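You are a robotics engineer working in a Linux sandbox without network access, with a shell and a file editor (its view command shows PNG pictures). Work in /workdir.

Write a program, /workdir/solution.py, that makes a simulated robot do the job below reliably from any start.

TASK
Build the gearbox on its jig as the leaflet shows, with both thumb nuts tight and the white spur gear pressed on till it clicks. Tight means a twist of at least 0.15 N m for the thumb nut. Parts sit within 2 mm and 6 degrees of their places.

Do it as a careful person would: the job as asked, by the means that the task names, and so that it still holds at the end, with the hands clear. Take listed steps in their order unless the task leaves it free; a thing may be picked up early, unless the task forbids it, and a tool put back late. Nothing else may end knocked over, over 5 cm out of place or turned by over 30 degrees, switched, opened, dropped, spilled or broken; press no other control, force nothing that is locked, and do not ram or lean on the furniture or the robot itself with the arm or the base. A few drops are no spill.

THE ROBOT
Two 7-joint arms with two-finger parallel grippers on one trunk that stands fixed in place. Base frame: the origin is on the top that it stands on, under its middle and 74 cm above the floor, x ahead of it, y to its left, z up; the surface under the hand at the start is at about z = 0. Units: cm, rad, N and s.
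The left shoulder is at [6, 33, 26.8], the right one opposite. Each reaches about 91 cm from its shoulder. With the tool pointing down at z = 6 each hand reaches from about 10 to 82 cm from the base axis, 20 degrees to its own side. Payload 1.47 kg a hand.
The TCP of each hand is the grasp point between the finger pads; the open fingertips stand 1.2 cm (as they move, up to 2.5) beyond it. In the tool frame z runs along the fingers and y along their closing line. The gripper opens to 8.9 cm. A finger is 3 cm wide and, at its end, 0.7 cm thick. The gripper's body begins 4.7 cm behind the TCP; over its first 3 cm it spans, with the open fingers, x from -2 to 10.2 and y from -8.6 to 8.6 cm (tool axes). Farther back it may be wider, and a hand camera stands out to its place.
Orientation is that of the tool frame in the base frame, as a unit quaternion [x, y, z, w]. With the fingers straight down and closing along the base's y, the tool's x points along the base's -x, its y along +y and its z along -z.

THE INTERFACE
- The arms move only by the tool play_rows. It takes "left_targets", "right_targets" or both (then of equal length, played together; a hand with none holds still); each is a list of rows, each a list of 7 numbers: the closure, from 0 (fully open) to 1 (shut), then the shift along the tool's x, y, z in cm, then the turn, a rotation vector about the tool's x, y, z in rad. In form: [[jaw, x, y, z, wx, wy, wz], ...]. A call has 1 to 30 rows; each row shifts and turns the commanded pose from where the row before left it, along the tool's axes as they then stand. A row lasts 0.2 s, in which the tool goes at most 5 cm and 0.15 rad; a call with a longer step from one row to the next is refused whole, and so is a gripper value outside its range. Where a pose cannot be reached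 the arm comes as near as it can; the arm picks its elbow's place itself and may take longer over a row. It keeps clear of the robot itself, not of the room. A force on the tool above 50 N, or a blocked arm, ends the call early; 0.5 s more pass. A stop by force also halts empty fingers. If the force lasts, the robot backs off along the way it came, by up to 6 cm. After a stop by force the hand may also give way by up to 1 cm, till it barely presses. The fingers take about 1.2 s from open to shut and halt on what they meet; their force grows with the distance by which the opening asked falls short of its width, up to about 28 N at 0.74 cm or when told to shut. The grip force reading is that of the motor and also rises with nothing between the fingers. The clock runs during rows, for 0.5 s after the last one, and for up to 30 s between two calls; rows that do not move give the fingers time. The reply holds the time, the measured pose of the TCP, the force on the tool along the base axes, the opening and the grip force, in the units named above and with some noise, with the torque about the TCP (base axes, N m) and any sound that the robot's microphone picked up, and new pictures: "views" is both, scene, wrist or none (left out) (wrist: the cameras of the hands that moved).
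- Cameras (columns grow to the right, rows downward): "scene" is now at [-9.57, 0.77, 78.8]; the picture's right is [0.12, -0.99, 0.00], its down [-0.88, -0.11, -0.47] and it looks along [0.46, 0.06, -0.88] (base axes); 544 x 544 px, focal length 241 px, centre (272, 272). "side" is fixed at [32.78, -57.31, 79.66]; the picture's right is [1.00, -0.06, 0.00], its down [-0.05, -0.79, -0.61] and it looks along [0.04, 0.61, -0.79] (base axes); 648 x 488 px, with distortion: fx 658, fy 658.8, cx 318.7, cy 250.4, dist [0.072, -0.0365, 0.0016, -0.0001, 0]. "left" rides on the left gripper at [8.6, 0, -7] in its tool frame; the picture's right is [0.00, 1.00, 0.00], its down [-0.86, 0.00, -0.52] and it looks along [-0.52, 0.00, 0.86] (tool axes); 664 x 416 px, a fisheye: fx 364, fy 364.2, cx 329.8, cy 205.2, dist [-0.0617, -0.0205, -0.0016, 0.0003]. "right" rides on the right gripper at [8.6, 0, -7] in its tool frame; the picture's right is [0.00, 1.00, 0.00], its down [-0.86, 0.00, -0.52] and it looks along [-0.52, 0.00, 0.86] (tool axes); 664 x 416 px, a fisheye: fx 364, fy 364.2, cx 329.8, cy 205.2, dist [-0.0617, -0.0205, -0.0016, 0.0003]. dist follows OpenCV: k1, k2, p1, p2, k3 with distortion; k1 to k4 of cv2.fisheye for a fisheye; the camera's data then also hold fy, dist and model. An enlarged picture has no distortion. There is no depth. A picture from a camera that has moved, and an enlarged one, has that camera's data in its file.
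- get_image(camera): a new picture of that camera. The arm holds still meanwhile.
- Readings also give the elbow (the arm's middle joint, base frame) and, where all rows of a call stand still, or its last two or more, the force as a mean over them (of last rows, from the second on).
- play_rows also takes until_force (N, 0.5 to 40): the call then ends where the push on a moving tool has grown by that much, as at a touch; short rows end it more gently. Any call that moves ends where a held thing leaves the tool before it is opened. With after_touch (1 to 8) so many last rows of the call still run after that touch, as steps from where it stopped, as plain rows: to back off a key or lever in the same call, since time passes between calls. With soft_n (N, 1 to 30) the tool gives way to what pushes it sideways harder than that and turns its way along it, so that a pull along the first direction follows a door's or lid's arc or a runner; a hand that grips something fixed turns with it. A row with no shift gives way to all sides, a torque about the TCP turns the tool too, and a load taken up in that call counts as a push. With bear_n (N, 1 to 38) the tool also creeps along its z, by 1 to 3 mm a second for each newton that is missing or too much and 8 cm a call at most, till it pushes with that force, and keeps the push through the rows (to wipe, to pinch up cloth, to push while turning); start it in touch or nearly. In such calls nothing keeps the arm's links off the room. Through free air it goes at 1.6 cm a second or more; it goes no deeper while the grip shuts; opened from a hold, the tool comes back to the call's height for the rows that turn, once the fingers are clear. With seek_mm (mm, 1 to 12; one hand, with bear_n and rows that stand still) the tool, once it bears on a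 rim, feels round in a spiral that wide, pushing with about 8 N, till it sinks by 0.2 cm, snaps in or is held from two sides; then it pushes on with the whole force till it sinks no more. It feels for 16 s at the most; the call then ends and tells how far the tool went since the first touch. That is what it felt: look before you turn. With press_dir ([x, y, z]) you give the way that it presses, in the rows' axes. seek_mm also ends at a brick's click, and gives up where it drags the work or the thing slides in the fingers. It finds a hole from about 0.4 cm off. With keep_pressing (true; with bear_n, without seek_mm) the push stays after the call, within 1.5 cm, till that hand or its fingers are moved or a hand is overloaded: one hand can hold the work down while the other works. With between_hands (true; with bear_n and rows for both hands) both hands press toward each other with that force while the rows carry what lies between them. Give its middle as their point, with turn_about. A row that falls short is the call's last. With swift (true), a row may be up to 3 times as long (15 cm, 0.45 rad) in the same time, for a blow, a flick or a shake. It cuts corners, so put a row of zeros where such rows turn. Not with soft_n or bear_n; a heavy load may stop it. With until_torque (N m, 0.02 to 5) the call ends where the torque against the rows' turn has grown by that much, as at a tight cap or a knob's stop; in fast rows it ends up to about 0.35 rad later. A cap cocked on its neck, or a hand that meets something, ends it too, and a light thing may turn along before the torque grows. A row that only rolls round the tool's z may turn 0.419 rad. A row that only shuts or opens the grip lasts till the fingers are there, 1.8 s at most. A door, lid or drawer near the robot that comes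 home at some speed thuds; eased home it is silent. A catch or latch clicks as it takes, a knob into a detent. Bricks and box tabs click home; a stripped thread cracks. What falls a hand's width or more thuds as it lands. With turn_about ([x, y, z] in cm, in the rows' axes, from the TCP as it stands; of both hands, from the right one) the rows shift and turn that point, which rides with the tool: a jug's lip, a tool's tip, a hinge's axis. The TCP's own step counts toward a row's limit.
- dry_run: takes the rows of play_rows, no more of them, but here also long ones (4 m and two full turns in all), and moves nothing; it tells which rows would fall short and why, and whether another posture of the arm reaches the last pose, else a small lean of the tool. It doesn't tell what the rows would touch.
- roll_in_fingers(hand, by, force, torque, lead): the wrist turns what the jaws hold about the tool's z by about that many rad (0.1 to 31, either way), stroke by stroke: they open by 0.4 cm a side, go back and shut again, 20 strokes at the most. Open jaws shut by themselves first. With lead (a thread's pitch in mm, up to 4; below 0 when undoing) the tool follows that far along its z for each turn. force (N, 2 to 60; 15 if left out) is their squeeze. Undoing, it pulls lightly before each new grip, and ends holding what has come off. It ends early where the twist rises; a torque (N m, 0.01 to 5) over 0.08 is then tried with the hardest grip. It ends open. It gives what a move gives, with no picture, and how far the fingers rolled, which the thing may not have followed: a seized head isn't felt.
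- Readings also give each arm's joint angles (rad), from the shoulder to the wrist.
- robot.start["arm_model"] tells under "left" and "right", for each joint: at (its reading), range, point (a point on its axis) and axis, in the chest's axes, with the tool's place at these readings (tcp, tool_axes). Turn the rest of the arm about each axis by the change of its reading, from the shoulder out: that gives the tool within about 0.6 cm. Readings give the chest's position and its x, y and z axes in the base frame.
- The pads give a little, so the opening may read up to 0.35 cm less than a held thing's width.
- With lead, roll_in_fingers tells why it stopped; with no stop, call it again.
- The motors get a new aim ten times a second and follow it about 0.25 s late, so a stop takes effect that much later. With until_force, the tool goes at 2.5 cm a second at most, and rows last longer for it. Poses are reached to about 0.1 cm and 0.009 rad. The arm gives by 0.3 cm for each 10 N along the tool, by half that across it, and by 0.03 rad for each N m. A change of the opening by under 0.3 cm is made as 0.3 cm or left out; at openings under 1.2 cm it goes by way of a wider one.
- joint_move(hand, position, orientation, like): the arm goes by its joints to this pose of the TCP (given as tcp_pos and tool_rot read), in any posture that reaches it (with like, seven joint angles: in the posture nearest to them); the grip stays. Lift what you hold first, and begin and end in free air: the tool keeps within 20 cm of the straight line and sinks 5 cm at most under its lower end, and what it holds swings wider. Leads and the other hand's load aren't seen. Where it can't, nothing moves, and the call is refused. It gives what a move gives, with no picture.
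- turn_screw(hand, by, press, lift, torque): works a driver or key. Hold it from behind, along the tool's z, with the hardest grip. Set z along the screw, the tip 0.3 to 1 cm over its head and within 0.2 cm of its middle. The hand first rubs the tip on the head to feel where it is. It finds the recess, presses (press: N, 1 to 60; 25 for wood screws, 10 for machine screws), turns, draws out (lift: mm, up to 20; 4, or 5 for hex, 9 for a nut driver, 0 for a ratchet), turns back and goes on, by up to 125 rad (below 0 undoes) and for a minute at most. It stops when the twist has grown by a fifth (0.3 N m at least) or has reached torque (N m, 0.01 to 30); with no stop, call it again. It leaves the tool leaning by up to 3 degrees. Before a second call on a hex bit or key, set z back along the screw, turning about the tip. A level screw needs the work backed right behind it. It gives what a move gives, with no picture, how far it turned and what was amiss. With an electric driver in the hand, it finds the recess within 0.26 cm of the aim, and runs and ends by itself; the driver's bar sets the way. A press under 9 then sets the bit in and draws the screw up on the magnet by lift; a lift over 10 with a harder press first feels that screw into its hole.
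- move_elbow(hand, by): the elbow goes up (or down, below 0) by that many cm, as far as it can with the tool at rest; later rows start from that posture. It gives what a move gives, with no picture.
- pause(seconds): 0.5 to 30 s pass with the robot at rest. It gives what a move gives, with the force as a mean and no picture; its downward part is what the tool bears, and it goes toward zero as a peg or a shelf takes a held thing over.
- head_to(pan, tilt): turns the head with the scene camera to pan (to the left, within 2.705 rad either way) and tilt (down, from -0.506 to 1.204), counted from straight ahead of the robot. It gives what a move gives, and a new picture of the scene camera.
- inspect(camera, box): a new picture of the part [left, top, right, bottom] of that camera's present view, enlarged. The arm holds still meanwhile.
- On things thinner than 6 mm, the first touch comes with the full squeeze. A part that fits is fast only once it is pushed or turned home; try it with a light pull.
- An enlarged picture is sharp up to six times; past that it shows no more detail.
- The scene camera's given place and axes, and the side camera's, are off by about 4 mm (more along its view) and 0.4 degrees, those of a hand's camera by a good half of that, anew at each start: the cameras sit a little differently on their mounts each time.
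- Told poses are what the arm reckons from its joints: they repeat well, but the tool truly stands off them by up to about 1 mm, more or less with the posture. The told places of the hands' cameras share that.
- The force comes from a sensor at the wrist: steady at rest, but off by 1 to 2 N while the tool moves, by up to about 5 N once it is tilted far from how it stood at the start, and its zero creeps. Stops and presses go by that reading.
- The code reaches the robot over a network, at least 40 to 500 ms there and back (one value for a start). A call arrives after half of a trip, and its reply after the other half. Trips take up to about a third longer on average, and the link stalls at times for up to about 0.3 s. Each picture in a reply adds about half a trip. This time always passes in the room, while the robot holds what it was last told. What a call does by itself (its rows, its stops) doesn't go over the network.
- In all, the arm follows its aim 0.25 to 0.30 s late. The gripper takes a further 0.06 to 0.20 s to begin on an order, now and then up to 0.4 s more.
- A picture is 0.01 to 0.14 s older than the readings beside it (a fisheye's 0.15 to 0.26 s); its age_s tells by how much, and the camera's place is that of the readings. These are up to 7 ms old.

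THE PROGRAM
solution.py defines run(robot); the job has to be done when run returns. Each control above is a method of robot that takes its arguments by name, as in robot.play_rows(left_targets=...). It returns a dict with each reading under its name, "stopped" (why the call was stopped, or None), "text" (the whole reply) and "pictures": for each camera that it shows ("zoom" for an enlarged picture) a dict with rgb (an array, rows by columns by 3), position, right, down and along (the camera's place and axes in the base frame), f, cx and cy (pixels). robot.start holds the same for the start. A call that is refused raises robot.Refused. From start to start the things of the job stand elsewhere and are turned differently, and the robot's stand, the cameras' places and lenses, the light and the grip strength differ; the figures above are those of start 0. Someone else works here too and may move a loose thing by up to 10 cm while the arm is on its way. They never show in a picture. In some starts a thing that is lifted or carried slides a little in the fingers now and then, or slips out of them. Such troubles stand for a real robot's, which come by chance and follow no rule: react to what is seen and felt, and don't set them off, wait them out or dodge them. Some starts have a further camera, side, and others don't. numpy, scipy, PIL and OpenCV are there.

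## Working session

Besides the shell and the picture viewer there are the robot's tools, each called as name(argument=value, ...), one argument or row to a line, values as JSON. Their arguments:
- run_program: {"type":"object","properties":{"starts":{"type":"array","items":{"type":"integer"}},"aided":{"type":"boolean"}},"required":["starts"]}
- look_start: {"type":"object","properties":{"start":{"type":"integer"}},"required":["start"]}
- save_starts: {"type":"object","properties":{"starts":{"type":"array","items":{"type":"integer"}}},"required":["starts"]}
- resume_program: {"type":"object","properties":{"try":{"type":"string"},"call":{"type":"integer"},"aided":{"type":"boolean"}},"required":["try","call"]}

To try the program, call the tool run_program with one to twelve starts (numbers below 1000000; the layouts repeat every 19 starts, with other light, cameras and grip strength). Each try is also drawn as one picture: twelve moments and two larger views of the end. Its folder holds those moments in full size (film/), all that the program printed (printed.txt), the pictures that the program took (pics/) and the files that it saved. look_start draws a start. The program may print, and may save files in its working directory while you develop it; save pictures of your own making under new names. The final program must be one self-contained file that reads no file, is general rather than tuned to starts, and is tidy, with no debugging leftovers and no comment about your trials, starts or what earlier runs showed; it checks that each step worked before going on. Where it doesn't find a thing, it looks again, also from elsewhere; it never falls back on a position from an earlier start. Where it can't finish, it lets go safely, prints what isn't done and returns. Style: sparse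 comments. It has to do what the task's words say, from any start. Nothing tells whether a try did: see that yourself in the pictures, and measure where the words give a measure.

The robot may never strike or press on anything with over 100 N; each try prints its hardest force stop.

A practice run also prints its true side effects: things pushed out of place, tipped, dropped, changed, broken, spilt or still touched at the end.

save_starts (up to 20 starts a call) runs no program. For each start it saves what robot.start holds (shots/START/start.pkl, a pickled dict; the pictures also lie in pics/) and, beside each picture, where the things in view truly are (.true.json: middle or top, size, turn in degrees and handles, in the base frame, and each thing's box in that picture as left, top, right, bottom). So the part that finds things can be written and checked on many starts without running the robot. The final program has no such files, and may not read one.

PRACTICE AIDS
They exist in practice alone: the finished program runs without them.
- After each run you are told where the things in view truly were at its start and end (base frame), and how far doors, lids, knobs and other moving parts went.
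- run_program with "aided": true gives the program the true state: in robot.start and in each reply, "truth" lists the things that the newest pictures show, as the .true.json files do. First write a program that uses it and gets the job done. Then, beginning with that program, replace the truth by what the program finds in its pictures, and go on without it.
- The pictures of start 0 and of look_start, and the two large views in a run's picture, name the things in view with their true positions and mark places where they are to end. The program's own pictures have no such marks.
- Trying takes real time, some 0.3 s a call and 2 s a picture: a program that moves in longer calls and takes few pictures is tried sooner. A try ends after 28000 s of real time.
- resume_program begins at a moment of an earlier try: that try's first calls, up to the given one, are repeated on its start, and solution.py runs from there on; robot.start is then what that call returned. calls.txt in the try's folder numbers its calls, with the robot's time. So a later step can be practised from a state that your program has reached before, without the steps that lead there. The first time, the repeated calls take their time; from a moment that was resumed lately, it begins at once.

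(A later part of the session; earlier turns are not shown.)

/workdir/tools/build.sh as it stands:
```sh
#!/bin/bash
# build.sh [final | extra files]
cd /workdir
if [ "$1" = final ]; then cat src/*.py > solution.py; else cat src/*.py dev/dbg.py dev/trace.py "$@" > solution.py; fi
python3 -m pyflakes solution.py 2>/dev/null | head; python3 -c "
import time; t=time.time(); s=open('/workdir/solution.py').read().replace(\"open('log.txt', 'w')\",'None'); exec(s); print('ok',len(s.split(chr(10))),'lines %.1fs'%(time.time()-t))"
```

```bash
cd /workdir; cat src/i_job.py
```

```text
# ---------------------------------------------------------------- the job

STEPS = ([(BEARING, y, 2.4) for y in POCKETS]
         + [(OUTPUT, POCKETS[0], 2.5), (IDLER, POCKETS[1], 2.5), (INPUT, POCKETS[2], 2.5), (PLATE, 0.0, 5.4)]
         + [(BEARING, y, 5.8) for y in POCKETS] + [(NUT, y, 6.3) for y in POSTS] + [(SPUR, POCKETS[2], 6.6)])
NUT_TORQUE, NUT_LEAD = 0.2, 1.0
NUT_RUN = 32  # A nut that goes tight after less of a turn may be cocked on its stud.
# The score from which a part counts as seen on its seat, and from how high up it can still be brought home.
SEATED = {BEARING: 0.45, OUTPUT: 0.4, IDLER: 0.4, INPUT: 0.4, PLATE: 0.45, NUT: 0.4, SPUR: 0.4}
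NEARLY_HOME = {BEARING: 0.55, OUTPUT: 0.25, IDLER: 0.25, INPUT: 0.25, PLATE: 0.3, NUT: 1.1, SPUR: 1.0}


class NotFound(Trouble):
    """A part is nowhere to be seen."""


def describe(step):
    kind, y, z = step
    place = dict(zip(POCKETS + POSTS, ('output', 'idler', 'input', 'right', 'left')))[y]
    return '%s %s bearing' % ('lower' if z < 4 else 'upper', place) if kind is BEARING else (place + ' ') * (kind is NUT) + kind.name


def likely_depth(seen, taken, height, ray):
    """A shift along the line of sight: a held part tends to stay where it was taken, or else to slide down."""
    slid = seen.p + height * seen.axis - taken.p - height * taken.axis
    plain = norm(np.cross(slid, ray))
    trust = (np.array([0.04, 0.04, 0.06]) + plain * np.array([0.5, 0.5, 2])) ** -2
    return -ray * (trust @ (slid * ray)) / (trust @ ray ** 2 + (0.3 if seen.kind is INPUT else 0.12) ** -2)


def grounded(thing, ray):
    """Slides a part along the line of sight toward the bench or the board that it seems to rest on."""
    for level in (0, BOARD_SHOULDERS) if thing.kind is BEARING and abs(thing.axis[2]) > 0.999 else (0,):
        sunk = level + thing.kind.depth(thing.R) - thing.middle[2]
        if sunk > -0.3 and (sunk < 0.3 or not level):
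            return thing.shifted(max(0.6 * sunk, sunk - 0.12) * ray / ray[2])
    return thing


class Job:
    def __init__(self, robot):
        self.robot, self.bench = robot, Bench()
        self.arms = [Arm(robot, side, self.bench) for side in ('left', 'right')]
        self.arms[0].other, self.arms[1].other = self.arms[::-1]
        self.arm = self.last_view = self.begun = None
        self.scene_error = np.zeros(3)
        self.failed, self.awkward, self.vain_looks, self.snags = [], [], [], []
        self.mends = self.turned = 0
        self.troubles = Trouble, robot.Refused, ValueError

    # ---- getting to know the bench

    def stow(self):
        """Lifts the arms out of the way. While the walls are unknown, they go no farther out than they are."""
        middles, radii = (np.concatenate(v) for v in zip(*(a.kin.body(q, a.hand()) for a in self.arms for q in (a.q, a.parked))))
        ends, low = (middles + radii[:, None]).max(0) + 1.4, min(a.p[2] for a in self.arms) - 3.5
        self.bench.room = (self.bench.room[:2] or [wall(ends * Y, -Y), wall(ends * X, -X)]) + [block([80, 0, 0], [55, 200, min(low, 35)])]
        for arm in sorted(self.arms, key=lambda a: -abs(a.p[1])):
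            with suppress(Trouble):
                arm.park()
                arm.stowed = True

    def scene(self, box=None):
        reply = self.robot.get_image(camera='scene') if box is None else self.robot.inspect(camera='scene', box=box)
        view = View(next(iter(reply['pictures'].values())))
        view.eye += self.scene_error
        middles, radii = (np.concatenate(v) for v in zip(*(a.balls() for a in self.arms)))
        view.blockers = middles, radii - 0.5
        return view

    def find_jig(self):
        for pan in (None, 0.0, 0.6, -0.6):
            if pan is not None:
                self.robot.head_to(pan=pan, tilt=1.1)
            wide = self.scene()
            found = scout(JIG, overhead([wide], [0, -70], [75, 70], 4), MAST)
            if found and found[0].score > 0.62:
                jig = found[0].shifted(found[0].p[2] / (found[0].middle - wide.eye)[2] * (wide.eye - found[0].middle))
                self.bench.set_out(jig)
                self.find_leaflets(wide)
                return True
        return False

    def find_leaflets(self, wide):
        """The gearbox's leaflet stands behind the jig, and that of the next job to its right."""
        self.bench.leaflets = []
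        for y in (0, -64):
            start = Thing(LEAFLET, self.bench.jig.p * [1, 1, 0] + [22, y, 0])
            leaflet = climb(start, [wide], [3, 7, 0, 0, 0, 0.08], [2.5, 2.5, 2, 1.5, 1.2, 1, 0.8, 0.6, 0.5, 0.5], tries=400)
            self.bench.leaflets += [leaflet.shifted(-X)] if leaflet.score > 0.4 else [start.shifted([-5, s, 0]) for s in (-10, 10)]

    def use(self, arm):
        """Makes an arm the working one. The first time, it learns its camera's place by turning it over the jig."""
        arm.other.park()
        self.arm = arm
        if arm.jig is not None:
            return arm
        jig, bench = self.bench.jig, self.bench
        arm.grip(FULL_OPENING)
        places = [(12, 0), (16, 3), (20, 6), (13, -4), (14, -8), (16, -12)]
        options = [(0.3 * k, jig.p + up * Z + out * unit((jig.p - arm.kin.shoulder) * [1, 1, 0]), facing(a), ())
                   for k, (up, out) in enumerate(places) for a in np.arange(8) * PI / 4]
        q = arm.choose(options, arm.hand())[1]
        if q is None:
            raise NoWay('the %s arm cannot get over the jig' % arm.side)
        views = []
        for roll in np.array([-2.3, -0.77, 0.77, 2.3]) * (1 if arm.q[6] < 0 else -1):
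            turned = np.r_[q[:6], roll]
            if arm.clearance(turned[None], arm.hand(), bench.solids())[0] > 0:
                arm.travel(turned)
                views.append(arm.look(jig.p + 2.9 * Z, 9.5))
        cover = solids_of(bench.built)
        ways = [refine(jig.shifted(0, a * Z), views, cover, [0.5, 0.5, 0, 0, 0, 0.03]) for a in (0, PI)]
        jig = settle(max(ways, key=lambda t: t.score), views, [1, 1, 0, 0.003, 0.003, 0.1], cover,
                     reaches=(0.4, 0.25, 0.15, 0.1, 0.07, 0.05, 0.04, 0.04), calibrate=arm)
        if jig.score < 0.25:
            raise Trouble('the %s camera does not make out the jig' % arm.side)
        arm.jig = jig
        if arm.other.jig is None:
            bench.jig = jig
        return arm

    def survey(self, any_way_up=True):
        """Looks the whole work area over with the head camera, in enlarged pieces."""
        bench = self.bench
        for arm in self.arms:
            arm.park()
        wide = self.scene()
        self.find_leaflets(wide)
        low, high = bench.spots.min(0), bench.spots.max(0)
        size, views = (high - low) / 3, [wide]
        for i, j in np.ndindex(3, 3):
            corners = low + size * (np.array([[0, 0, 0], [0, 1, 0], [1, 0, 0], [1, 1, 0]]) + [i, j, 0])
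            uv = wide.project(corners)
            box = np.r_[np.clip(uv.min(0) - 3, 0, wide.size - 40), np.clip(uv.max(0) + 3, 40, wide.size)]
            views.append(self.scene([int(b) for b in box]))
        seen = refine(bench.jig, [overhead(views, bench.jig.p - 16, bench.jig.p + 16, 16)], NOTHING, [0.5, 0.5, 0, 0, 0, 0])
        if not bench.built:
            self.scene_error += bench.jig.p - seen.p
            for view in views:
                view.eye += bench.jig.p - seen.p
        bench.unseen[:] = True
        bench.absorb(overhead(views, low, high, 16), any_way_up)

    def by_nearness(self, point):
        return sorted(self.arms, key=lambda a: abs(norm((a.kin.shoulder - point)[:2]) - 40) + 12 * (a is not self.arm))

    def visit(self, point, reach, arms=None, unlike=()):
        """Brings a hand camera to where it sees a place. False if neither can get there."""
        for limit in (4, np.inf):
            for arm in arms or self.by_nearness(point):
                cost, q, _ = arm.vantage(point, reach, unlike)
                if cost < limit:
                    with suppress(NoWay):
                        self.use(arm).travel(q)
                        return True
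        return False

    def glance(self, point, any_way_up=True):
        if self.visit(point, 29):
            self.bench.absorb(overhead([self.arm.look(point, 15)], point - 17, point + 17, 16), any_way_up)

    def sweep(self, kinds, any_way_up=True, where=None):
        """Looks with the hand cameras where the head camera did not see, as long as one of the kinds is missing."""
        bench = self.bench
        where = (bench.spots[:, 0] > 3) & (norm(bench.spots - bench.jig.p) < 38) if where is None else where
        while (bench.unseen & where).any() and set(kinds) & set(bench.missing()):
            spots = bench.spots[bench.unseen & where]
            likely = np.exp(-norm(spots - bench.jig.p) / 15)
            point = spots[((norm(spots[:, None] - spots) < 9) @ likely).argmax()]
            self.glance(point, any_way_up)
            bench.unseen &= norm(bench.spots - point) > 4.5

    def find(self, kind):
        """A lead to a loose part, looked for ever more thoroughly."""
        bench = self.bench

        def uncover():
            if kind is not SPUR:
                with suppress(NotFound):
                    self.set_aside(self.find(SPUR))
                    self.survey()

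        def everywhere():
            bench.unseen[:] = True
            self.sweep([kind], where=True)

        for search in (None, self.survey, lambda: self.sweep([kind]), uncover, everywhere):
            if search:
                search()
            leads = [t for t in bench.leads[kind] if t.score > SURELY[kind]]
            if leads:
                return max(leads, key=lambda t: min(t.score, SURELY[kind] + 0.25) - 0.002 * norm(t.p - bench.jig.p))
            for lead in bench.leads[kind][:6 if search is everywhere else 2 if search else 0]:
                thing = self.examine(lead)
                if thing:
                    return thing
        bench.mistaken = []
        raise NotFound('no loose %s was found' % kind.name)

    def examine(self, lead, arms=None, tries=2):
        """The part as a hand camera finds it near a lead, or None."""
        bench, kind, thing = self.bench, lead.kind, lead
        for _ in range(tries):
            eyes = [eye for place, eye in self.vain_looks if norm(place - lead.middle) < 3]
            if not self.visit(lead.middle, 19 if kind.round else 23, arms, eyes[-3:]):
                break
            view = self.arm.look(lead.middle, kind.size + 2.3)
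            thing = locate(thing.shifted((lead.middle - thing.middle) / 2), view, 2.2, (0, bench.support(lead.middle, 3)), bench.cover())
            if kind is NUT:  # It counts as upright, unless it was left otherwise.
                thing = thing.pointing(0.6 * Z + (lead.score == EXAMINED) * lead.axis)
            if thing.score > CLOSE[kind] and bench.plausible(thing):
                bench.forget(lead)
                self.last_view = view
                return bench.remember(grounded(thing.levelled(), thing.middle - view.eye))
            self.vain_looks.append((lead.middle, view.eye))
            if thing.score < CLOSE[kind] - 0.15:
                break
        bench.forget(lead)
        if lead.score < SURELY[kind] + 0.1:
            bench.mistaken.append(lead)
        return None

    def make_sure(self, thing):
        """Examines the doubtful leads next to a thing, so that only real parts count as being in the way."""
        for _ in range(5):
            doubtful = [t for t in self.bench.loose() if t is not thing and t.kind in CLOSE and t.score <= SURELY[t.kind]
                        and distance(thing.middle, t.solids()) < thing.kind.size + 3]
            if doubtful:
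                self.examine(doubtful[0], tries=1)

    # ---- taking parts

    def seat(self, arm, step):
        kind, y, z = step
        jig = arm.jig or self.bench.jig
        return Thing(kind, jig.p + jig.R @ [0, y, z], jig.R)

    def best_grasp(self, thing, step, seen_from=None):
        """The arm to take a part with, its posture above it and the grasp."""
        best = np.inf, None, None, None
        for arm in self.by_nearness(thing.middle):
            extra = 0.4 * (arm is not self.arm) + 0.2 * (arm.jig is None) + 0.5 * self.snags.count(arm)
            if extra + 0.8 < best[0]:
                seat = step and self.seat(arm, step)
                cost, q, grasp = plan_grasp(arm, thing, seat, self.failed, seen_from)
                if q is not None and grasp.direct:
                    cost += 0.5 * min(plan_seating(arm, thing.relative(grasp.p, grasp.R), 0, seat, q, thing)[0], 8)
                if cost + extra < best[0]:
                    best = cost + extra, arm, q, grasp
        return best[1:]

    def take(self, lead, step):
        """Picks up the part at a lead and lifts it into free air."""
        bench, kind = self.bench, lead.kind
        self.make_sure(lead)
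        arm = self.best_grasp(lead, step)[0]
        thing = self.examine(lead, arm and [arm, arm.other])
        if thing is None:
            self.glance(lead.middle)
            raise Trouble('the %s is not where it was' % kind.name)
        for other in bench.over(thing, -0.1) if step else ():
            if other.middle[2] > thing.middle[2]:
                self.set_aside(other)
                return self.take(thing, step)
        views = [self.last_view]
        for _ in range(3):
            arm, q, grasp = self.best_grasp(thing, step, views[0].eye if len(views) == 1 else None)
            if arm is None:
                for other in sorted(bench.parts(thing), key=lambda t: norm(t.middle - thing.middle))[:step is not None]:
                    if distance(thing.middle, other.solids()) < kind.size + 3:
                        self.set_aside(other)
                        return self.take(thing, step)
                thing.score = SURELY[kind] + 0.01
                if any(norm(place - thing.middle) < 1.5 for place in self.awkward):
                    self.drag(thing)
                self.awkward.append(thing.middle)
                raise Trouble('the %s could not be grasped where it lay' % kind.name)
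            self.use(arm).grip(grasp.opening)
            arm.travel(q)
            views.append(arm.look(thing.middle, kind.size + 1.5))
            seen = thing
            if hidden(thing.balls()[:, :3], views[-1].eye, solids_of(bench.built)).mean() < 0.5:
                seen = sharpen(thing, [views[0], views[-1]], bench.cover()).levelled()
                if seen.score < CLOSE[kind] - 0.14:
                    raise Trouble('the %s is no longer there' % kind.name)
                seen = grounded(seen, seen.middle - views[-1].eye)
            swing = rot(np.cross(thing.axis, seen.axis)) if kind.round else seen.R @ thing.R.T
            grasp = grasp.moved(seen.middle + swing @ (grasp.p - thing.middle), swing @ grasp.R)
            bench.forget(thing)
            thing = bench.remember(seen)
            if norm(rotvec(swing)) < 0.25 and grasp.room(kind, bench.clutter(thing.middle, kind.size + 14, thing)) > -0.05:
< truncated lines 295-332 >
... + end - start, 0.25)], R))
                arm.line(end + 0.6 * Z, step=0.5)
                arm.rise()
                self.bench.forget(thing)
                return self.glance(thing.middle + end - start)

    def check_hold(self, arm, half=None):
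        """Sees how the part sits in the fingers. Returns the picture."""
        thing = arm.held.carried(arm.p, arm.R)
        view = arm.look(thing.middle, half or thing.kind.size + 1)

        def fit(wide):
            spread = np.array([0.15 * wide, 0.02, 0.15 * wide, 0.02, 0.08 * wide, 0.02])
            return rated(settle(refine(thing, [view], NOTHING, spread, arm.R), [view], spread * 1.5, NOTHING, arm.R), view, NOTHING)

        seen = fit(1)
        if seen.score < 0.55:
            slid = fit(3)
            seen = slid if slid.score > max(0.55, seen.score + 0.12) else seen
        if seen.score > 0.35:
            ray = frame(seen.middle - view.eye, arm.R[:, 0])
            seen = seen.shifted(likely_depth(seen, arm.taken.carried(arm.p, arm.R), HOLDS[seen.kind][arm.hold][1], ray[:, 2]))
            arm.held = settle(seen, [view], [0.1, 0.03, 0, 0.03, 0.1, 0.03], NOTHING, ray, (0.06, 0.05, 0.04)).relative(arm.p, arm.R)
        return view

    def put_down(self, arm):
        """Sets the held part on a bare place, as nearly upright as the grasp allows."""
        self.check_hold(arm)
        held, hand = arm.held, arm.hand()
        _, p, R = settings(held, arm.hold) or (0, (held.kind.depth(arm.R @ held.R) * Z - arm.R @ held.middle), arm.R)
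        turns = rot(np.arange(12)[:, None] * PI / 6 * Z)
        options = []
        for n, spot in enumerate(self.bench.free_spots(arm.p)):
            clutter = self.bench.clutter(spot, 25)
            for low, axes in zip(spot + turns @ p, turns @ R):
                if spare(hand, low + 0.5 * Z, axes, clutter) > 0.3:
                    options.append((0.1 * n + arm.random.random(), above(arm, hand, low, axes), axes, [(low, axes)]))
        _, q, option = arm.choose(options, hand)
        if q is None:
            raise Trouble('no place to put the %s down' % held.kind.name)
        arm.travel(q)
        low, R = option[3][0]
        arm.play(arm.rows_to([(low + 1.2 * Z, 0.5), (low - 0.4 * Z, 0.1)], R), until_force=3)
        self.bench.remember(held.carried(arm.p, arm.R))
        arm.release()
        arm.line(arm.aim - 2.5 * R[:, 2], step=0.7)
        arm.rise()

    def set_aside(self, lead):
        self.put_down(self.take(lead, None))

    # ---- putting parts in

    def assembly(self, arm, view):
        """Fits the gearbox as built so far to a picture, to make up for how the arm stands."""
        parts = [Thing(JIG, np.zeros(3))] + [Thing(kind, [0, y, z]) for kind, y, z in STEPS[:len(self.bench.built)]]
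        edges = [np.c_[t.kind.edges[:, :3] + t.p, t.kind.edges[:, 3:]] for t in parts if t.kind in (JIG, PLATE, BEARING)]
        whole = Thing(Kind('gearbox', [t.solids() for t in parts], edges, [JIG.paint], []), arm.jig.p, arm.jig.R)
        cover = solids_of([arm.held.carried(arm.p, arm.R)] if arm.held else [])
        seen = settle(whole, [view], [0.06, 0.06, 0.02, 0, 0, 0.003], cover, reaches=(0.12, 0.08, 0.05))
        return Thing(JIG, seen.p, seen.R) if seen.score > 0.3 else arm.jig

    def line_up(self, arm, step):
        """The tool pose that puts the held part on its seat, from a picture of both."""
        kind, y, z = step
        view = self.check_hold(arm, kind.size + (2.5 if kind.round else 0.5))
        jig = self.assembly(arm, view)
        now = arm.R @ arm.held.R
        if kind.round:
            R = frame(jig.axis, now[:, 0]) @ arm.held.R.T
        else:
            R = frame(jig.axis, jig.R[:, 0] * np.sign(now[:, 0] @ jig.R[:, 0])) @ arm.held.R.T
        return jig.p + jig.R @ [0, y, z] - R @ arm.held.p, R

    def insert(self, arm, step):
        """Brings the held part down on its seat. False if it cannot go in the way it is held."""
        kind, y, z = step
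        clear = max(ENTRY[kind], (7.7 if y > 0 else 6.7) - z if kind is BEARING and z > 4 else 0)
        self.check_hold(arm)
        _, q, option = plan_seating(arm, arm.held, arm.hold, self.seat(arm, step), slack=0.14)
        if q is None:
            return False
        arm.travel(q)
        high, (p, R) = option[1], option[3][0]
        if high[2] > p[2] + clear + 1.5:
            arm.line(p + (clear + 1.2) * Z, R, step=0.5, until_force=5)
        for offset in 0.12 * np.array([[0, 0], [0, 0], [1, 0], [-1, 0], [2, 0], [-2, 0], [0, 1], [0, -1]]):
            p, R = self.line_up(arm, step)
            p = p + frame(Z, R[:, 0])[:, :2] @ offset
            if (spare(hand_balls(arm.opening), p + (LET_GO[kind] + 0.17) * Z, R, self.bench.solids()) < 0
                    or kind is SPUR and tilt_of(-R[:, 2]) > 0.2):
                break
            if kind in (IDLER, INPUT):
                p = self.mesh(arm, p, R)
            else:
                arm.line(p + (clear + 0.6) * Z, R, step=0.4, until_force=5)
                arm.line(p - 0.15 * Z, R, step=0.1, until_force=3.5)
            enough = p[2] + LET_GO[kind] + 0.22
            if arm.p[2] > enough:
                arm.jiggle(arm.held, 0.12 if kind.round else 0.01)
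            upset = kind is NUT and arm.p[2] < p[2] + 0.25  # Upside down, a nut slides past the thread.
            if arm.p[2] < enough and not upset:
                return True
            arm.line(p + (clear + 1.2) * Z, R, step=0.4)
            if upset:
                arm.held, arm.taken = arm.held.pointing(Z), arm.taken.pointing(Z)
                break
        arm.line(high, step=1)
        return False

    def mesh(self, arm, p, R):
        """Sets a gear on its bearing just beside its neighbour, and slides it into mesh. Returns the seating as felt."""
        foot, turned = p + R @ arm.held.p, rot(-0.25 * Z) @ R
        ray = foot - arm.camera(p, R)[0]
        beside = foot + 0.4 * arm.jig.R[:, 1] + 0.6 * Z - turned @ arm.held.p
        arm.line(beside + 0.9 * Z, turned, step=0.4, until_force=5)
        if arm.line(beside - 0.5 * Z, turned, step=0.08, until_force=3)['stopped'] and abs(arm.p[2] - beside[2]) < 0.45:
            p = p + 0.8 * (arm.p[2] - beside[2]) * ray / ray[2]
        arm.push(2.5, arm.rows_to([(np.r_[p[:2], arm.aim[2]], 0.04)], R) + arm.still(10))
        return p

    def hover(self, arm, step, height, opening, turn=0.0):
        """Brings the empty hand over a seat, fingers down. Returns where its tips will be at some height above that."""
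        seat, hand = self.seat(arm, step).p, hand_balls(opening)
        up = (fingertip(min(opening, 2)) + height) * Z
        arm.grip(opening)
        arm.rise()
        poses = [[(seat + up, facing(a + t)) for t in (0, turn, 0, -turn)] for a in np.arange(12) * PI / 6]
        clutter = self.bench.clutter(seat, 16, margin=0.4)
        options = [(0, above(arm, hand, *then[0]), then[0][1], then) for then in poses
                   if spare(hand, seat + up + 0.2 * Z, then[0][1], clutter) > 0]
        q = arm.choose(options, hand)[1]
        if q is None:
            raise Trouble('no room for the hand')
        arm.travel(q)
        jig = self.assembly(arm, arm.look(seat, 6))
        return jig.p + jig.R @ [0, *step[1:]] + up

    def press_bearing(self, arm, step):
        """Pushes a released bearing home with the fingertips, one each side of its bore."""
        top = self.seat(arm, step).p + (BEARING.height + fingertip(1.2)) * Z
        arm.line(arm.aim + 1.5 * Z, step=0.7)
        arm.line(top + 1.0 * Z, frame(-Z, arm.R[:, 0]), step=0.5, until_force=5)
        arm.grip(1.25)
        arm.line(top - 0.3 * Z, step=0.1, until_force=5)
        if arm.p[2] > top[2] + 0.12:
            arm.bear(14)
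        return arm.p[2] < top[2] + 0.14

    def press_spur(self, arm):
        for force in (23, 29, 36):
            heard = arm.bear(force)['text'].partition('heard')[2]
            if 'snap' in heard or 'click' in heard:
                return True
        return False

    def tighten(self, arm, step, height):
        """Runs a nut that stands so high above its seat down its stud, and tightens it."""
        if arm.line(self.hover(arm, step, height + 0.25, 3.0, 0.8), step=0.25, until_force=4.5)['stopped']:
            return False
        for _ in range(6):
            reply = arm.roll(25, NUT_TORQUE, NUT_LEAD)
            self.turned += reply['fingers rolled']
            if reply['stopped']:
                return 'torque asked' in reply['stopped']
        return False

    def height_on_seat(self, arm, step, heights=(0.0,)):
        """How far above its seat the camera finds a part, if it sits straight there."""
        kind, y, z = step
        view = arm.look(self.seat(arm, step).middle, kind.size + (2.5 if kind.round else 0.5))
        jig = self.assembly(arm, view)
        seat, cover = Thing(kind, jig.p + jig.R @ [0, y, z], jig.R), solids_of([jig] + self.bench.built)
        found = [refine(seat.shifted(up * Z), [view], cover, [0.05, 0.05, 0.1] + [0.04 if kind.round else 0.01] * 3) for up in heights]
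        found = [rated(settle(t, [view], [0.04, 0.04, 0.3, 0.1, 0.1, 0.1], cover), view, cover) for t in found]
        seen = max(found, key=lambda t: t.score)
        ray = unit(seen.middle - view.eye)  # The picture tells least along the line of sight.
        seen = seen.shifted(-ray * ((seen.p - seat.p)[:2] @ ray[:2]) / (ray[:2] @ ray[:2] + 0.28)).relative(seat.p, seat.R)
        return seen.p[2] if seen.score > SEATED[kind] and norm(seen.p[:2]) < 0.25 and tilt_of(seen.axis) < 0.1 else np.inf

    def mount(self, step):
        kind, lead = step[0], None
        self.make_sure(self.seat(self.arm, step))
        for other in in_the_way(self.bench, self.seat(self.arm, step))[:2]:
            if other.kind is kind:
                lead = other
            elif other in self.bench.loose():
                self.set_aside(other)
        arm = self.take(lead or self.find(kind), step)
        self.begun, self.mends, self.turned = step, 0, 0
        if not self.insert(arm, step):
            self.put_down(arm)
            self.begun = None
            raise Trouble('the %s had to be set down' % kind.name)
        done = kind is not SPUR or self.press_spur(arm)
        arm.release()
        if kind is BEARING:
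            done = self.press_bearing(arm, step)
        if kind is NUT:
            done = self.tighten(arm, step, LET_GO[NUT])
        self.confirm(arm, step, done)

    def confirm(self, arm, step, done):
        arm.line(arm.aim + 1.5 * Z, step=0.5)
        arm.rise(12.5 - arm.aim[2] + 3 * (step[2] > 4))
        if not (done and (NUT_RUN < self.turned < 2 * NUT_RUN or self.height_on_seat(arm, step) < 0.33)):
            raise Trouble('the %s is not in its place' % step[0].name)
        self.bench.built.append(self.seat(arm, step))

    def make_good(self, step):
        """Brings home a part that an earlier attempt left on its seat. False if none sits straight there."""
        kind, seat = step[0], self.seat(self.arm, step)
        self.mends += 1
        arms = sorted(self.arms, key=lambda a: norm(a.kin.shoulder - seat.p), reverse=self.mends == 2)
        if not self.visit(seat.middle, 19 if kind.round else 23, arms if self.mends > 1 else None):
            return False
        arm, done = self.arm, True
        height = self.height_on_seat(arm, step, (0, 0.4, 0.8))
        if height > NEARLY_HOME[kind] or self.mends > 3:
            if kind in self.bench.missing():
                self.examine(Thing(kind, seat.p, seat.R, EXAMINED), tries=1)
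            return False
        self.bench.leads[kind] = [t for t in self.bench.leads[kind] if norm(t.middle - seat.middle) > 1.9]
        if kind is BEARING:
            self.hover(arm, step, BEARING.height, 1.25)
            done = self.press_bearing(arm, step)
        if kind is NUT:
            done = self.tighten(arm, step, max(height, 0))
        if kind is SPUR:
            arm.line(self.hover(arm, step, 0.6, 2.3) - 0.2 * Z, step=0.15, until_force=4.5)
            self.press_spur(arm)
        self.confirm(arm, step, done)
        return True

    def search_near(self, lost):
        """Looks for a dropped part under where it fell, and failing that all over the bench."""
        bench, kind, point = self.bench, lost.kind, lost.middle * [1, 1, 0]
        self.glance(point)
        doubtful = [t for t in bench.leads[kind] if t.score <= SURELY[kind] and norm(t.middle - point) < 9]
        for lead in sorted(doubtful, key=lambda t: 0.02 * norm(t.middle - point) - t.score)[:2]:
            if kind in bench.missing():
                self.examine(lead)
        if kind in bench.missing():
            self.survey()

    def recover(self, trouble):
        """Empties the working hand, brings it into free air and looks for what it has lost."""
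        for arm in [self.arm] * 4 if self.arm else ():
            try:
                if isinstance(trouble, Lost):
                    arm.held = None
                arm.rise()
                if arm.held is not None:
                    self.put_down(arm)
                if isinstance(trouble, Lost):
                    self.search_near(trouble.thing)
                return
            except self.troubles as again:
                trouble = again

    def persist(self, step):
        patience, self.snags = 24, []
        while patience > 0:
            try:
                if not (self.begun is step and self.make_good(step)):
                    self.mount(step)
                return
            except self.troubles as trouble:
                print('%s: %s' % (describe(step), trouble))
                patience -= 8 if isinstance(trouble, NotFound) else 1
                self.snags += [] if isinstance(trouble, Lost) else [self.arm]
                self.recover(trouble)
        raise Trouble('gave up on the ' + describe(step))

    def get_ready(self):
        for _ in range(6):
            self.stow()
            if self.find_jig() and all(arm.stowed for arm in self.arms):
                break
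        else:
            raise Trouble('the jig was not found' if self.bench.jig is None else 'an arm could not be lifted out of the way')
        for arm in self.by_nearness(self.bench.jig.p):
            with suppress(*self.troubles):
                self.use(arm)
        with suppress(*self.troubles):
            self.survey(any_way_up=False)
            self.sweep([PLATE, BEARING], any_way_up=False)

    def build(self):
        self.get_ready()
        for step in STEPS:
            self.persist(step)


def run(robot):
    job = Job(robot)
    try:
        job.build()
    except job.troubles as trouble:
        print('Stopped: %s. Not done: %s.' % (trouble, ', '.join(describe(s) for s in STEPS[len(job.bench.built):])))
        job.recover(trouble)
    try:
        for arm in job.arms:
            arm.park()
    except job.troubles as trouble:
        print('The arms stay where they are: %s.' % trouble)
```

```bash
cd /workdir; tools/build.sh final; cp solution.py dev/final_v2.py; grep -n "open(\|import" solution.py | head -20; md5sum solution.py
```

```text
ok 2100 lines 0.6s
2:from contextlib import suppress
4:import cv2
5:import numpy as np
6:from scipy import ndimage
7:from scipy.spatial.transform import Rotation
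e6a1325da309d3d53e44011b23f7a8a9  solution.py
```

run_program(
  starts=[1001,1003,1005,1006],
)

```text
start 1001: the program ran to its end; ended at 1169 s after 384 calls; force stops 0; side effects: none; picture: runs/046_start1001/film.png
truly, at the start (base frame, cm): gearbox bearing middle [22.1, 20.6, 1.7], turned -89.0 degrees; gearbox bearing middle [26.9, 20.6, 1.7], turned -89.0 degrees; gearbox bearing middle [31.7, 20.7, 1.7], turned -89.0 degrees; gearbox bearing middle [22.2, 15.8, 1.7], turned -89.0 degrees; gearbox bearing middle [27.0, 15.8, 1.7], turned -89.0 degrees; gearbox bearing middle [31.8, 15.9, 1.7], turned -89.0 degrees; output gear middle [35.0, -6.0, 2.1], turned -60.0 degrees; idler gear middle [22.4, -9.2, 1.8], turned -179.0 degrees; input gear middle [42.9, -0.3, 2.3], turned 10.0 degrees; top plate middle [43.4, -1.4, 0.5], turned -86.0 degrees; thumb nut middle [45.4, 15.9, 0.6], turned 160.0 degrees; thumb nut middle [36.6, 1.9, 0.6], turned -160.0 degrees; spur gear middle [35.0, -18.6, 1.6], turned 148.0 degrees; gear block middle [27.1, -24.2, 0.6], turned -92.0 degrees; gearbox leaflet middle [62.0, 3.2, 13.3], turned -87.0 degrees; sand board middle [29.0, -41.1, 1.7], turned 0.0 degrees
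truly, at the end (base frame, cm): gearbox bearing middle [29.5, -0.4, 6.2], turned -127.0 degrees; gearbox bearing middle [29.5, -7.6, 6.2], turned -116.0 degrees; gearbox bearing middle [29.6, -4.0, 6.2], turned -116.0 degrees; gearbox bearing middle [29.5, -0.4, 2.8], turned -132.0 degrees; gearbox bearing middle [29.5, -7.6, 2.8], turned -86.0 degrees; gearbox bearing middle [29.5, -4.0, 2.8], turned -104.0 degrees; output gear middle [29.5, -7.6, 4.6], turned -86.0 degrees; idler gear middle [29.5, -4.0, 4.6], turned -149.0 degrees; input gear middle [29.5, -0.4, 5.1], turned -23.0 degrees; top plate middle [29.6, -4.0, 5.9], turned -90.0 degrees; thumb nut middle [29.5, 3.6, 6.9], turned 133.0 degrees; thumb nut middle [29.5, -11.6, 6.9], turned 172.0 degrees; spur gear middle [29.5, -0.4, 7.4], turned -178.0 degrees

start 1003: the program ran to its end; ended at 1128 s after 362 calls; force stops 0; side effects: none; picture: runs/046_start1003/film.png
truly, at the start (base frame, cm): gearbox bearing middle [34.0, 33.3, 1.7], turned -125.0 degrees; gearbox bearing middle [38.0, 30.5, 1.7], turned -125.0 degrees; gearbox bearing middle [41.9, 27.7, 1.7], turned -125.0 degrees; gearbox bearing middle [31.3, 29.3, 1.7], turned -125.0 degrees; gearbox bearing middle [35.2, 26.6, 1.7], turned -125.0 degrees; gearbox bearing middle [39.1, 23.8, 1.7], turned -125.0 degrees; output gear middle [8.6, -18.1, 2.1], turned 75.0 degrees; idler gear middle [21.7, 0.7, 2.1], turned -74.0 degrees; input gear middle [36.6, 12.4, 2.6], turned 36.0 degrees; top plate middle [39.5, 3.3, 0.5], turned -84.0 degrees; thumb nut middle [22.2, 10.4, 0.6], turned -6.0 degrees; thumb nut middle [46.5, 12.6, 0.6], turned 14.0 degrees; spur gear middle [45.6, -17.9, 1.5], turned -41.0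 degrees; bearing board middle [36.6, 28.5, 0.8], turned -125.0 degrees; gear block middle [35.4, -16.4, 0.6], turned -60.0 degrees; gearbox leaflet middle [60.3, 9.2, 13.3], turned -93.0 degrees
truly, at the end (base frame, cm): gearbox bearing middle [29.5, 9.5, 6.2], turned -157.0 degrees; gearbox bearing middle [29.5, 5.9, 6.2], turned -156.0 degrees; gearbox bearing middle [29.5, 2.3, 6.2], turned -141.0 degrees; gearbox bearing middle [29.5, 9.6, 2.8], turned -100.0 degrees; gearbox bearing middle [29.5, 6.0, 2.8], turned -158.0 degrees; gearbox bearing middle [29.5, 2.4, 2.8], turned -156.0 degrees; output gear middle [29.5, 2.4, 4.6], turned 55.0 degrees; idler gear middle [29.5, 6.0, 4.6], turned -62.0 degrees; input gear middle [29.5, 9.5, 5.1], turned 23.0 degrees; top plate middle [29.5, 5.9, 5.9], turned -90.0 degrees; thumb nut middle [29.5, -1.6, 6.9], turned -33.0 degrees; thumb nut middle [29.5, 13.6, 6.9], turned 3.0 degrees; spur gear middle [29.5, 9.5, 7.4], turned -74.0 degrees
left thumb nut: the grasp of the thumb nut failed

start 1005: the program ran to its end; ended at 1114 s after 398 calls; force stops 0; side effects: none; picture: runs/046_start1005/film.png
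truly, at the start (base frame, cm): gearbox bearing middle [33.3, 21.1, 1.7], turned -86.0 degrees; gearbox bearing middle [38.1, 21.4, 1.7], turned -86.0 degrees; gearbox bearing middle [42.9, 21.8, 1.7], turned -86.0 degrees; gearbox bearing middle [33.6, 16.3, 1.7], turned -86.0 degrees; gearbox bearing middle [38.4, 16.7, 1.7], turned -86.0 degrees; gearbox bearing middle [43.2, 17.0, 1.7], turned -86.0 degrees; output gear middle [38.3, 3.9, 2.1], turned 71.0 degrees; idler gear middle [21.1, -12.9, 2.1], turned -151.0 degrees; input gear middle [41.3, -23.1, 2.6], turned 77.0 degrees; top plate middle [41.4, -7.4, 0.5], turned -109.0 degrees; thumb nut middle [12.2, 25.9, 0.6], turned 101.0 degrees; thumb nut middle [46.4, -31.1, 0.6], turned -125.0 degrees; spur gear middle [18.4, -30.1, 1.6], turned -17.0 degrees; bearing board middle [38.2, 19.1, 0.8], turned -86.0 degrees; gearbox leaflet middle [59.5, -3.6, 13.3], turned -95.0 degrees; gear block middle [25.9, -25.4, 0.6], turned -87.0 degrees
truly, at the end (base frame, cm): gearbox bearing middle [29.5, -7.6, 6.2], turned -115.0 degrees; gearbox bearing middle [29.5, -4.0, 6.2], turned -113.0 degrees; gearbox bearing middle [29.5, -0.5, 6.2], turned -113.0 degrees; gearbox bearing middle [29.5, -7.6, 2.8], turned -113.0 degrees; gearbox bearing middle [29.5, -4.0, 2.8], turned -123.0 degrees; gearbox bearing middle [29.5, -0.4, 2.8], turned -41.0 degrees; output gear middle [29.5, -7.6, 4.6], turned 53.0 degrees; idler gear middle [29.5, -4.0, 4.6], turned -128.0 degrees; input gear middle [29.5, -0.4, 5.1], turned 80.0 degrees; top plate middle [29.5, -4.0, 5.9], turned -90.0 degrees; thumb nut middle [29.5, 3.6, 6.9], turned 115.0 degrees; thumb nut middle [29.5, -11.6, 6.9], turned -108.0 degrees; spur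 gear middle [29.5, -0.4, 7.4], turned -60.0 degrees
left thumb nut: the thumb nut could not be grasped where it lay
left thumb nut: the thumb nut could not be grasped where it lay
spur gear: the spur gear had to be set down

start 1006: the program ran to its end; ended at 1007 s after 368 calls; force stops 0; side effects: none; picture: runs/046_start1006/film.png
truly, at the start (base frame, cm): gearbox bearing middle [30.2, 31.0, 1.7], turned -75.0 degrees; gearbox bearing middle [34.8, 32.2, 1.7], turned -75.0 degrees; gearbox bearing middle [39.4, 33.4, 1.7], turned -75.0 degrees; gearbox bearing middle [31.4, 26.3, 1.7], turned -75.0 degrees; gearbox bearing middle [36.0, 27.5, 1.7], turned -75.0 degrees; gearbox bearing middle [40.7, 28.8, 1.7], turned -75.0 degrees; output gear middle [34.5, 3.1, 2.1], turned -83.0 degrees; idler gear middle [12.6, 8.6, 2.1], turned -21.0 degrees; input gear middle [41.6, 20.9, 2.6], turned -2.0 degrees; top plate middle [45.1, 5.8, 0.5], turned -100.0 degrees; thumb nut middle [16.7, 28.5, 0.6], turned -145.0 degrees; thumb nut middle [45.2, -22.9, 0.6], turned -141.0 degrees; spur gear middle [35.3, -10.6, 2.0], turned 140.0 degrees; gear block middle [32.5, -14.0, 0.6], turned -63.0 degrees; gearbox leaflet middle [61.5, 7.7, 13.3], turned -88.0 degrees; bearing board middle [35.4, 29.9, 0.8], turned -75.0 degrees
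truly, at the end (base frame, cm): gearbox bearing middle [29.5, 9.6, 2.8], turned -61.0 degrees; gearbox bearing middle [29.5, 6.0, 6.2], turned -60.0 degrees; gearbox bearing middle [29.5, 9.6, 6.2], turned -102.0 degrees; gearbox bearing middle [29.5, 2.4, 2.8], turned -15.0 degrees; gearbox bearing middle [29.5, 6.0, 2.8], turned -90.0 degrees; gearbox bearing middle [29.6, 2.4, 6.2], turned -103.0 degrees; output gear middle [29.5, 2.4, 4.6], turned -97.0 degrees; idler gear middle [29.5, 6.0, 4.6], turned -44.0 degrees; input gear middle [29.5, 9.6, 5.1], turned 2.0 degrees; top plate middle [29.6, 6.0, 5.9], turned -90.0 degrees; thumb nut middle [29.5, 13.6, 6.9], turned -126.0 degrees; thumb nut middle [29.5, -1.6, 6.9], turned -151.0 degrees; spur gear middle [29.5, 9.6, 7.4], turned 137.0 degrees
```

View /workdir/runs/046_start1001/film.png

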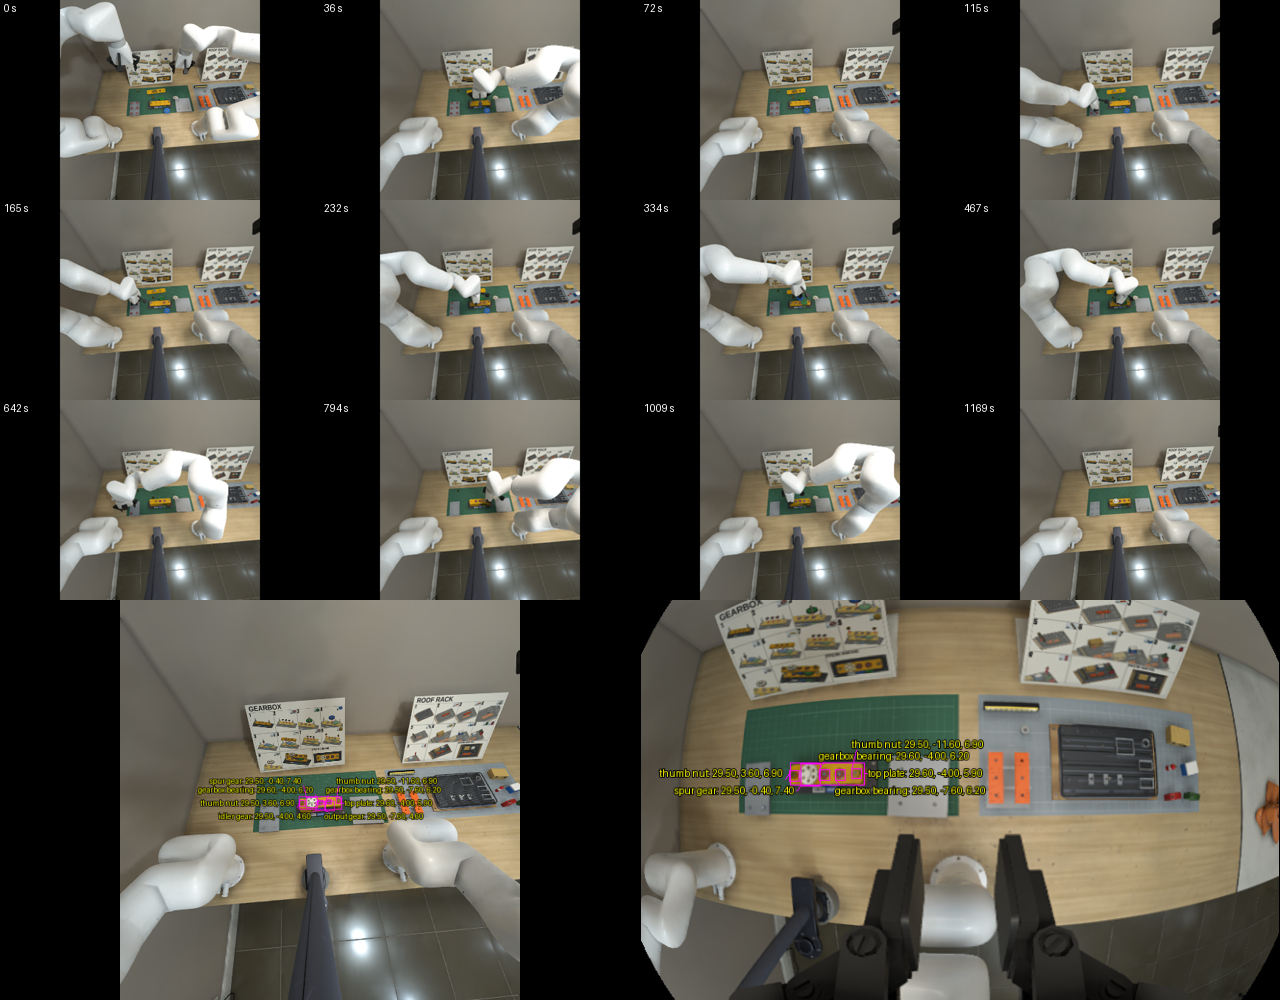

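```bash
cd /workdir; for s in 1001 1003 1005 1006; do echo == $s; cat runs/046_start$s/printed.txt | cut -c1-200 | tail; grep -c . runs/046_start$s/calls.txt; grep -i 'roll_in' runs/046_start$s/calls.txt | cut -c1-260; done
```

```text
== 1001
384
325 793.7 s roll_in_fingers
326 853.9 s roll_in_fingers
327 888.6 s roll_in_fingers
353 1009.1 s roll_in_fingers
354 1069.3 s roll_in_fingers
355 1105.3 s roll_in_fingers
== 1003
left thumb nut: the grasp of the thumb nut failed
362
289 691.5 s roll_in_fingers
290 752.7 s roll_in_fingers
291 786.8 s roll_in_fingers
328 926.2 s roll_in_fingers
329 987.4 s roll_in_fingers
330 1051.7 s roll_in_fingers
== 1005
left thumb nut: the thumb nut could not be grasped where it lay
left thumb nut: the thumb nut could not be grasped where it lay
spur gear: the spur gear had to be set down
398
303 615.2 s roll_in_fingers
304 675.6 s roll_in_fingers
305 719.2 s roll_in_fingers
346 868.6 s roll_in_fingers
347 929.0 s roll_in_fingers
348 1002.1 s roll_in_fingers
349 1014.5 s roll_in_fingers
== 1006
368
310 653.6 s roll_in_fingers
311 714.3 s roll_in_fingers
312 749.0 s roll_in_fingers
339 858.2 s roll_in_fingers
340 919.3 s roll_in_fingers
341 954.0 s roll_in_fingers
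```

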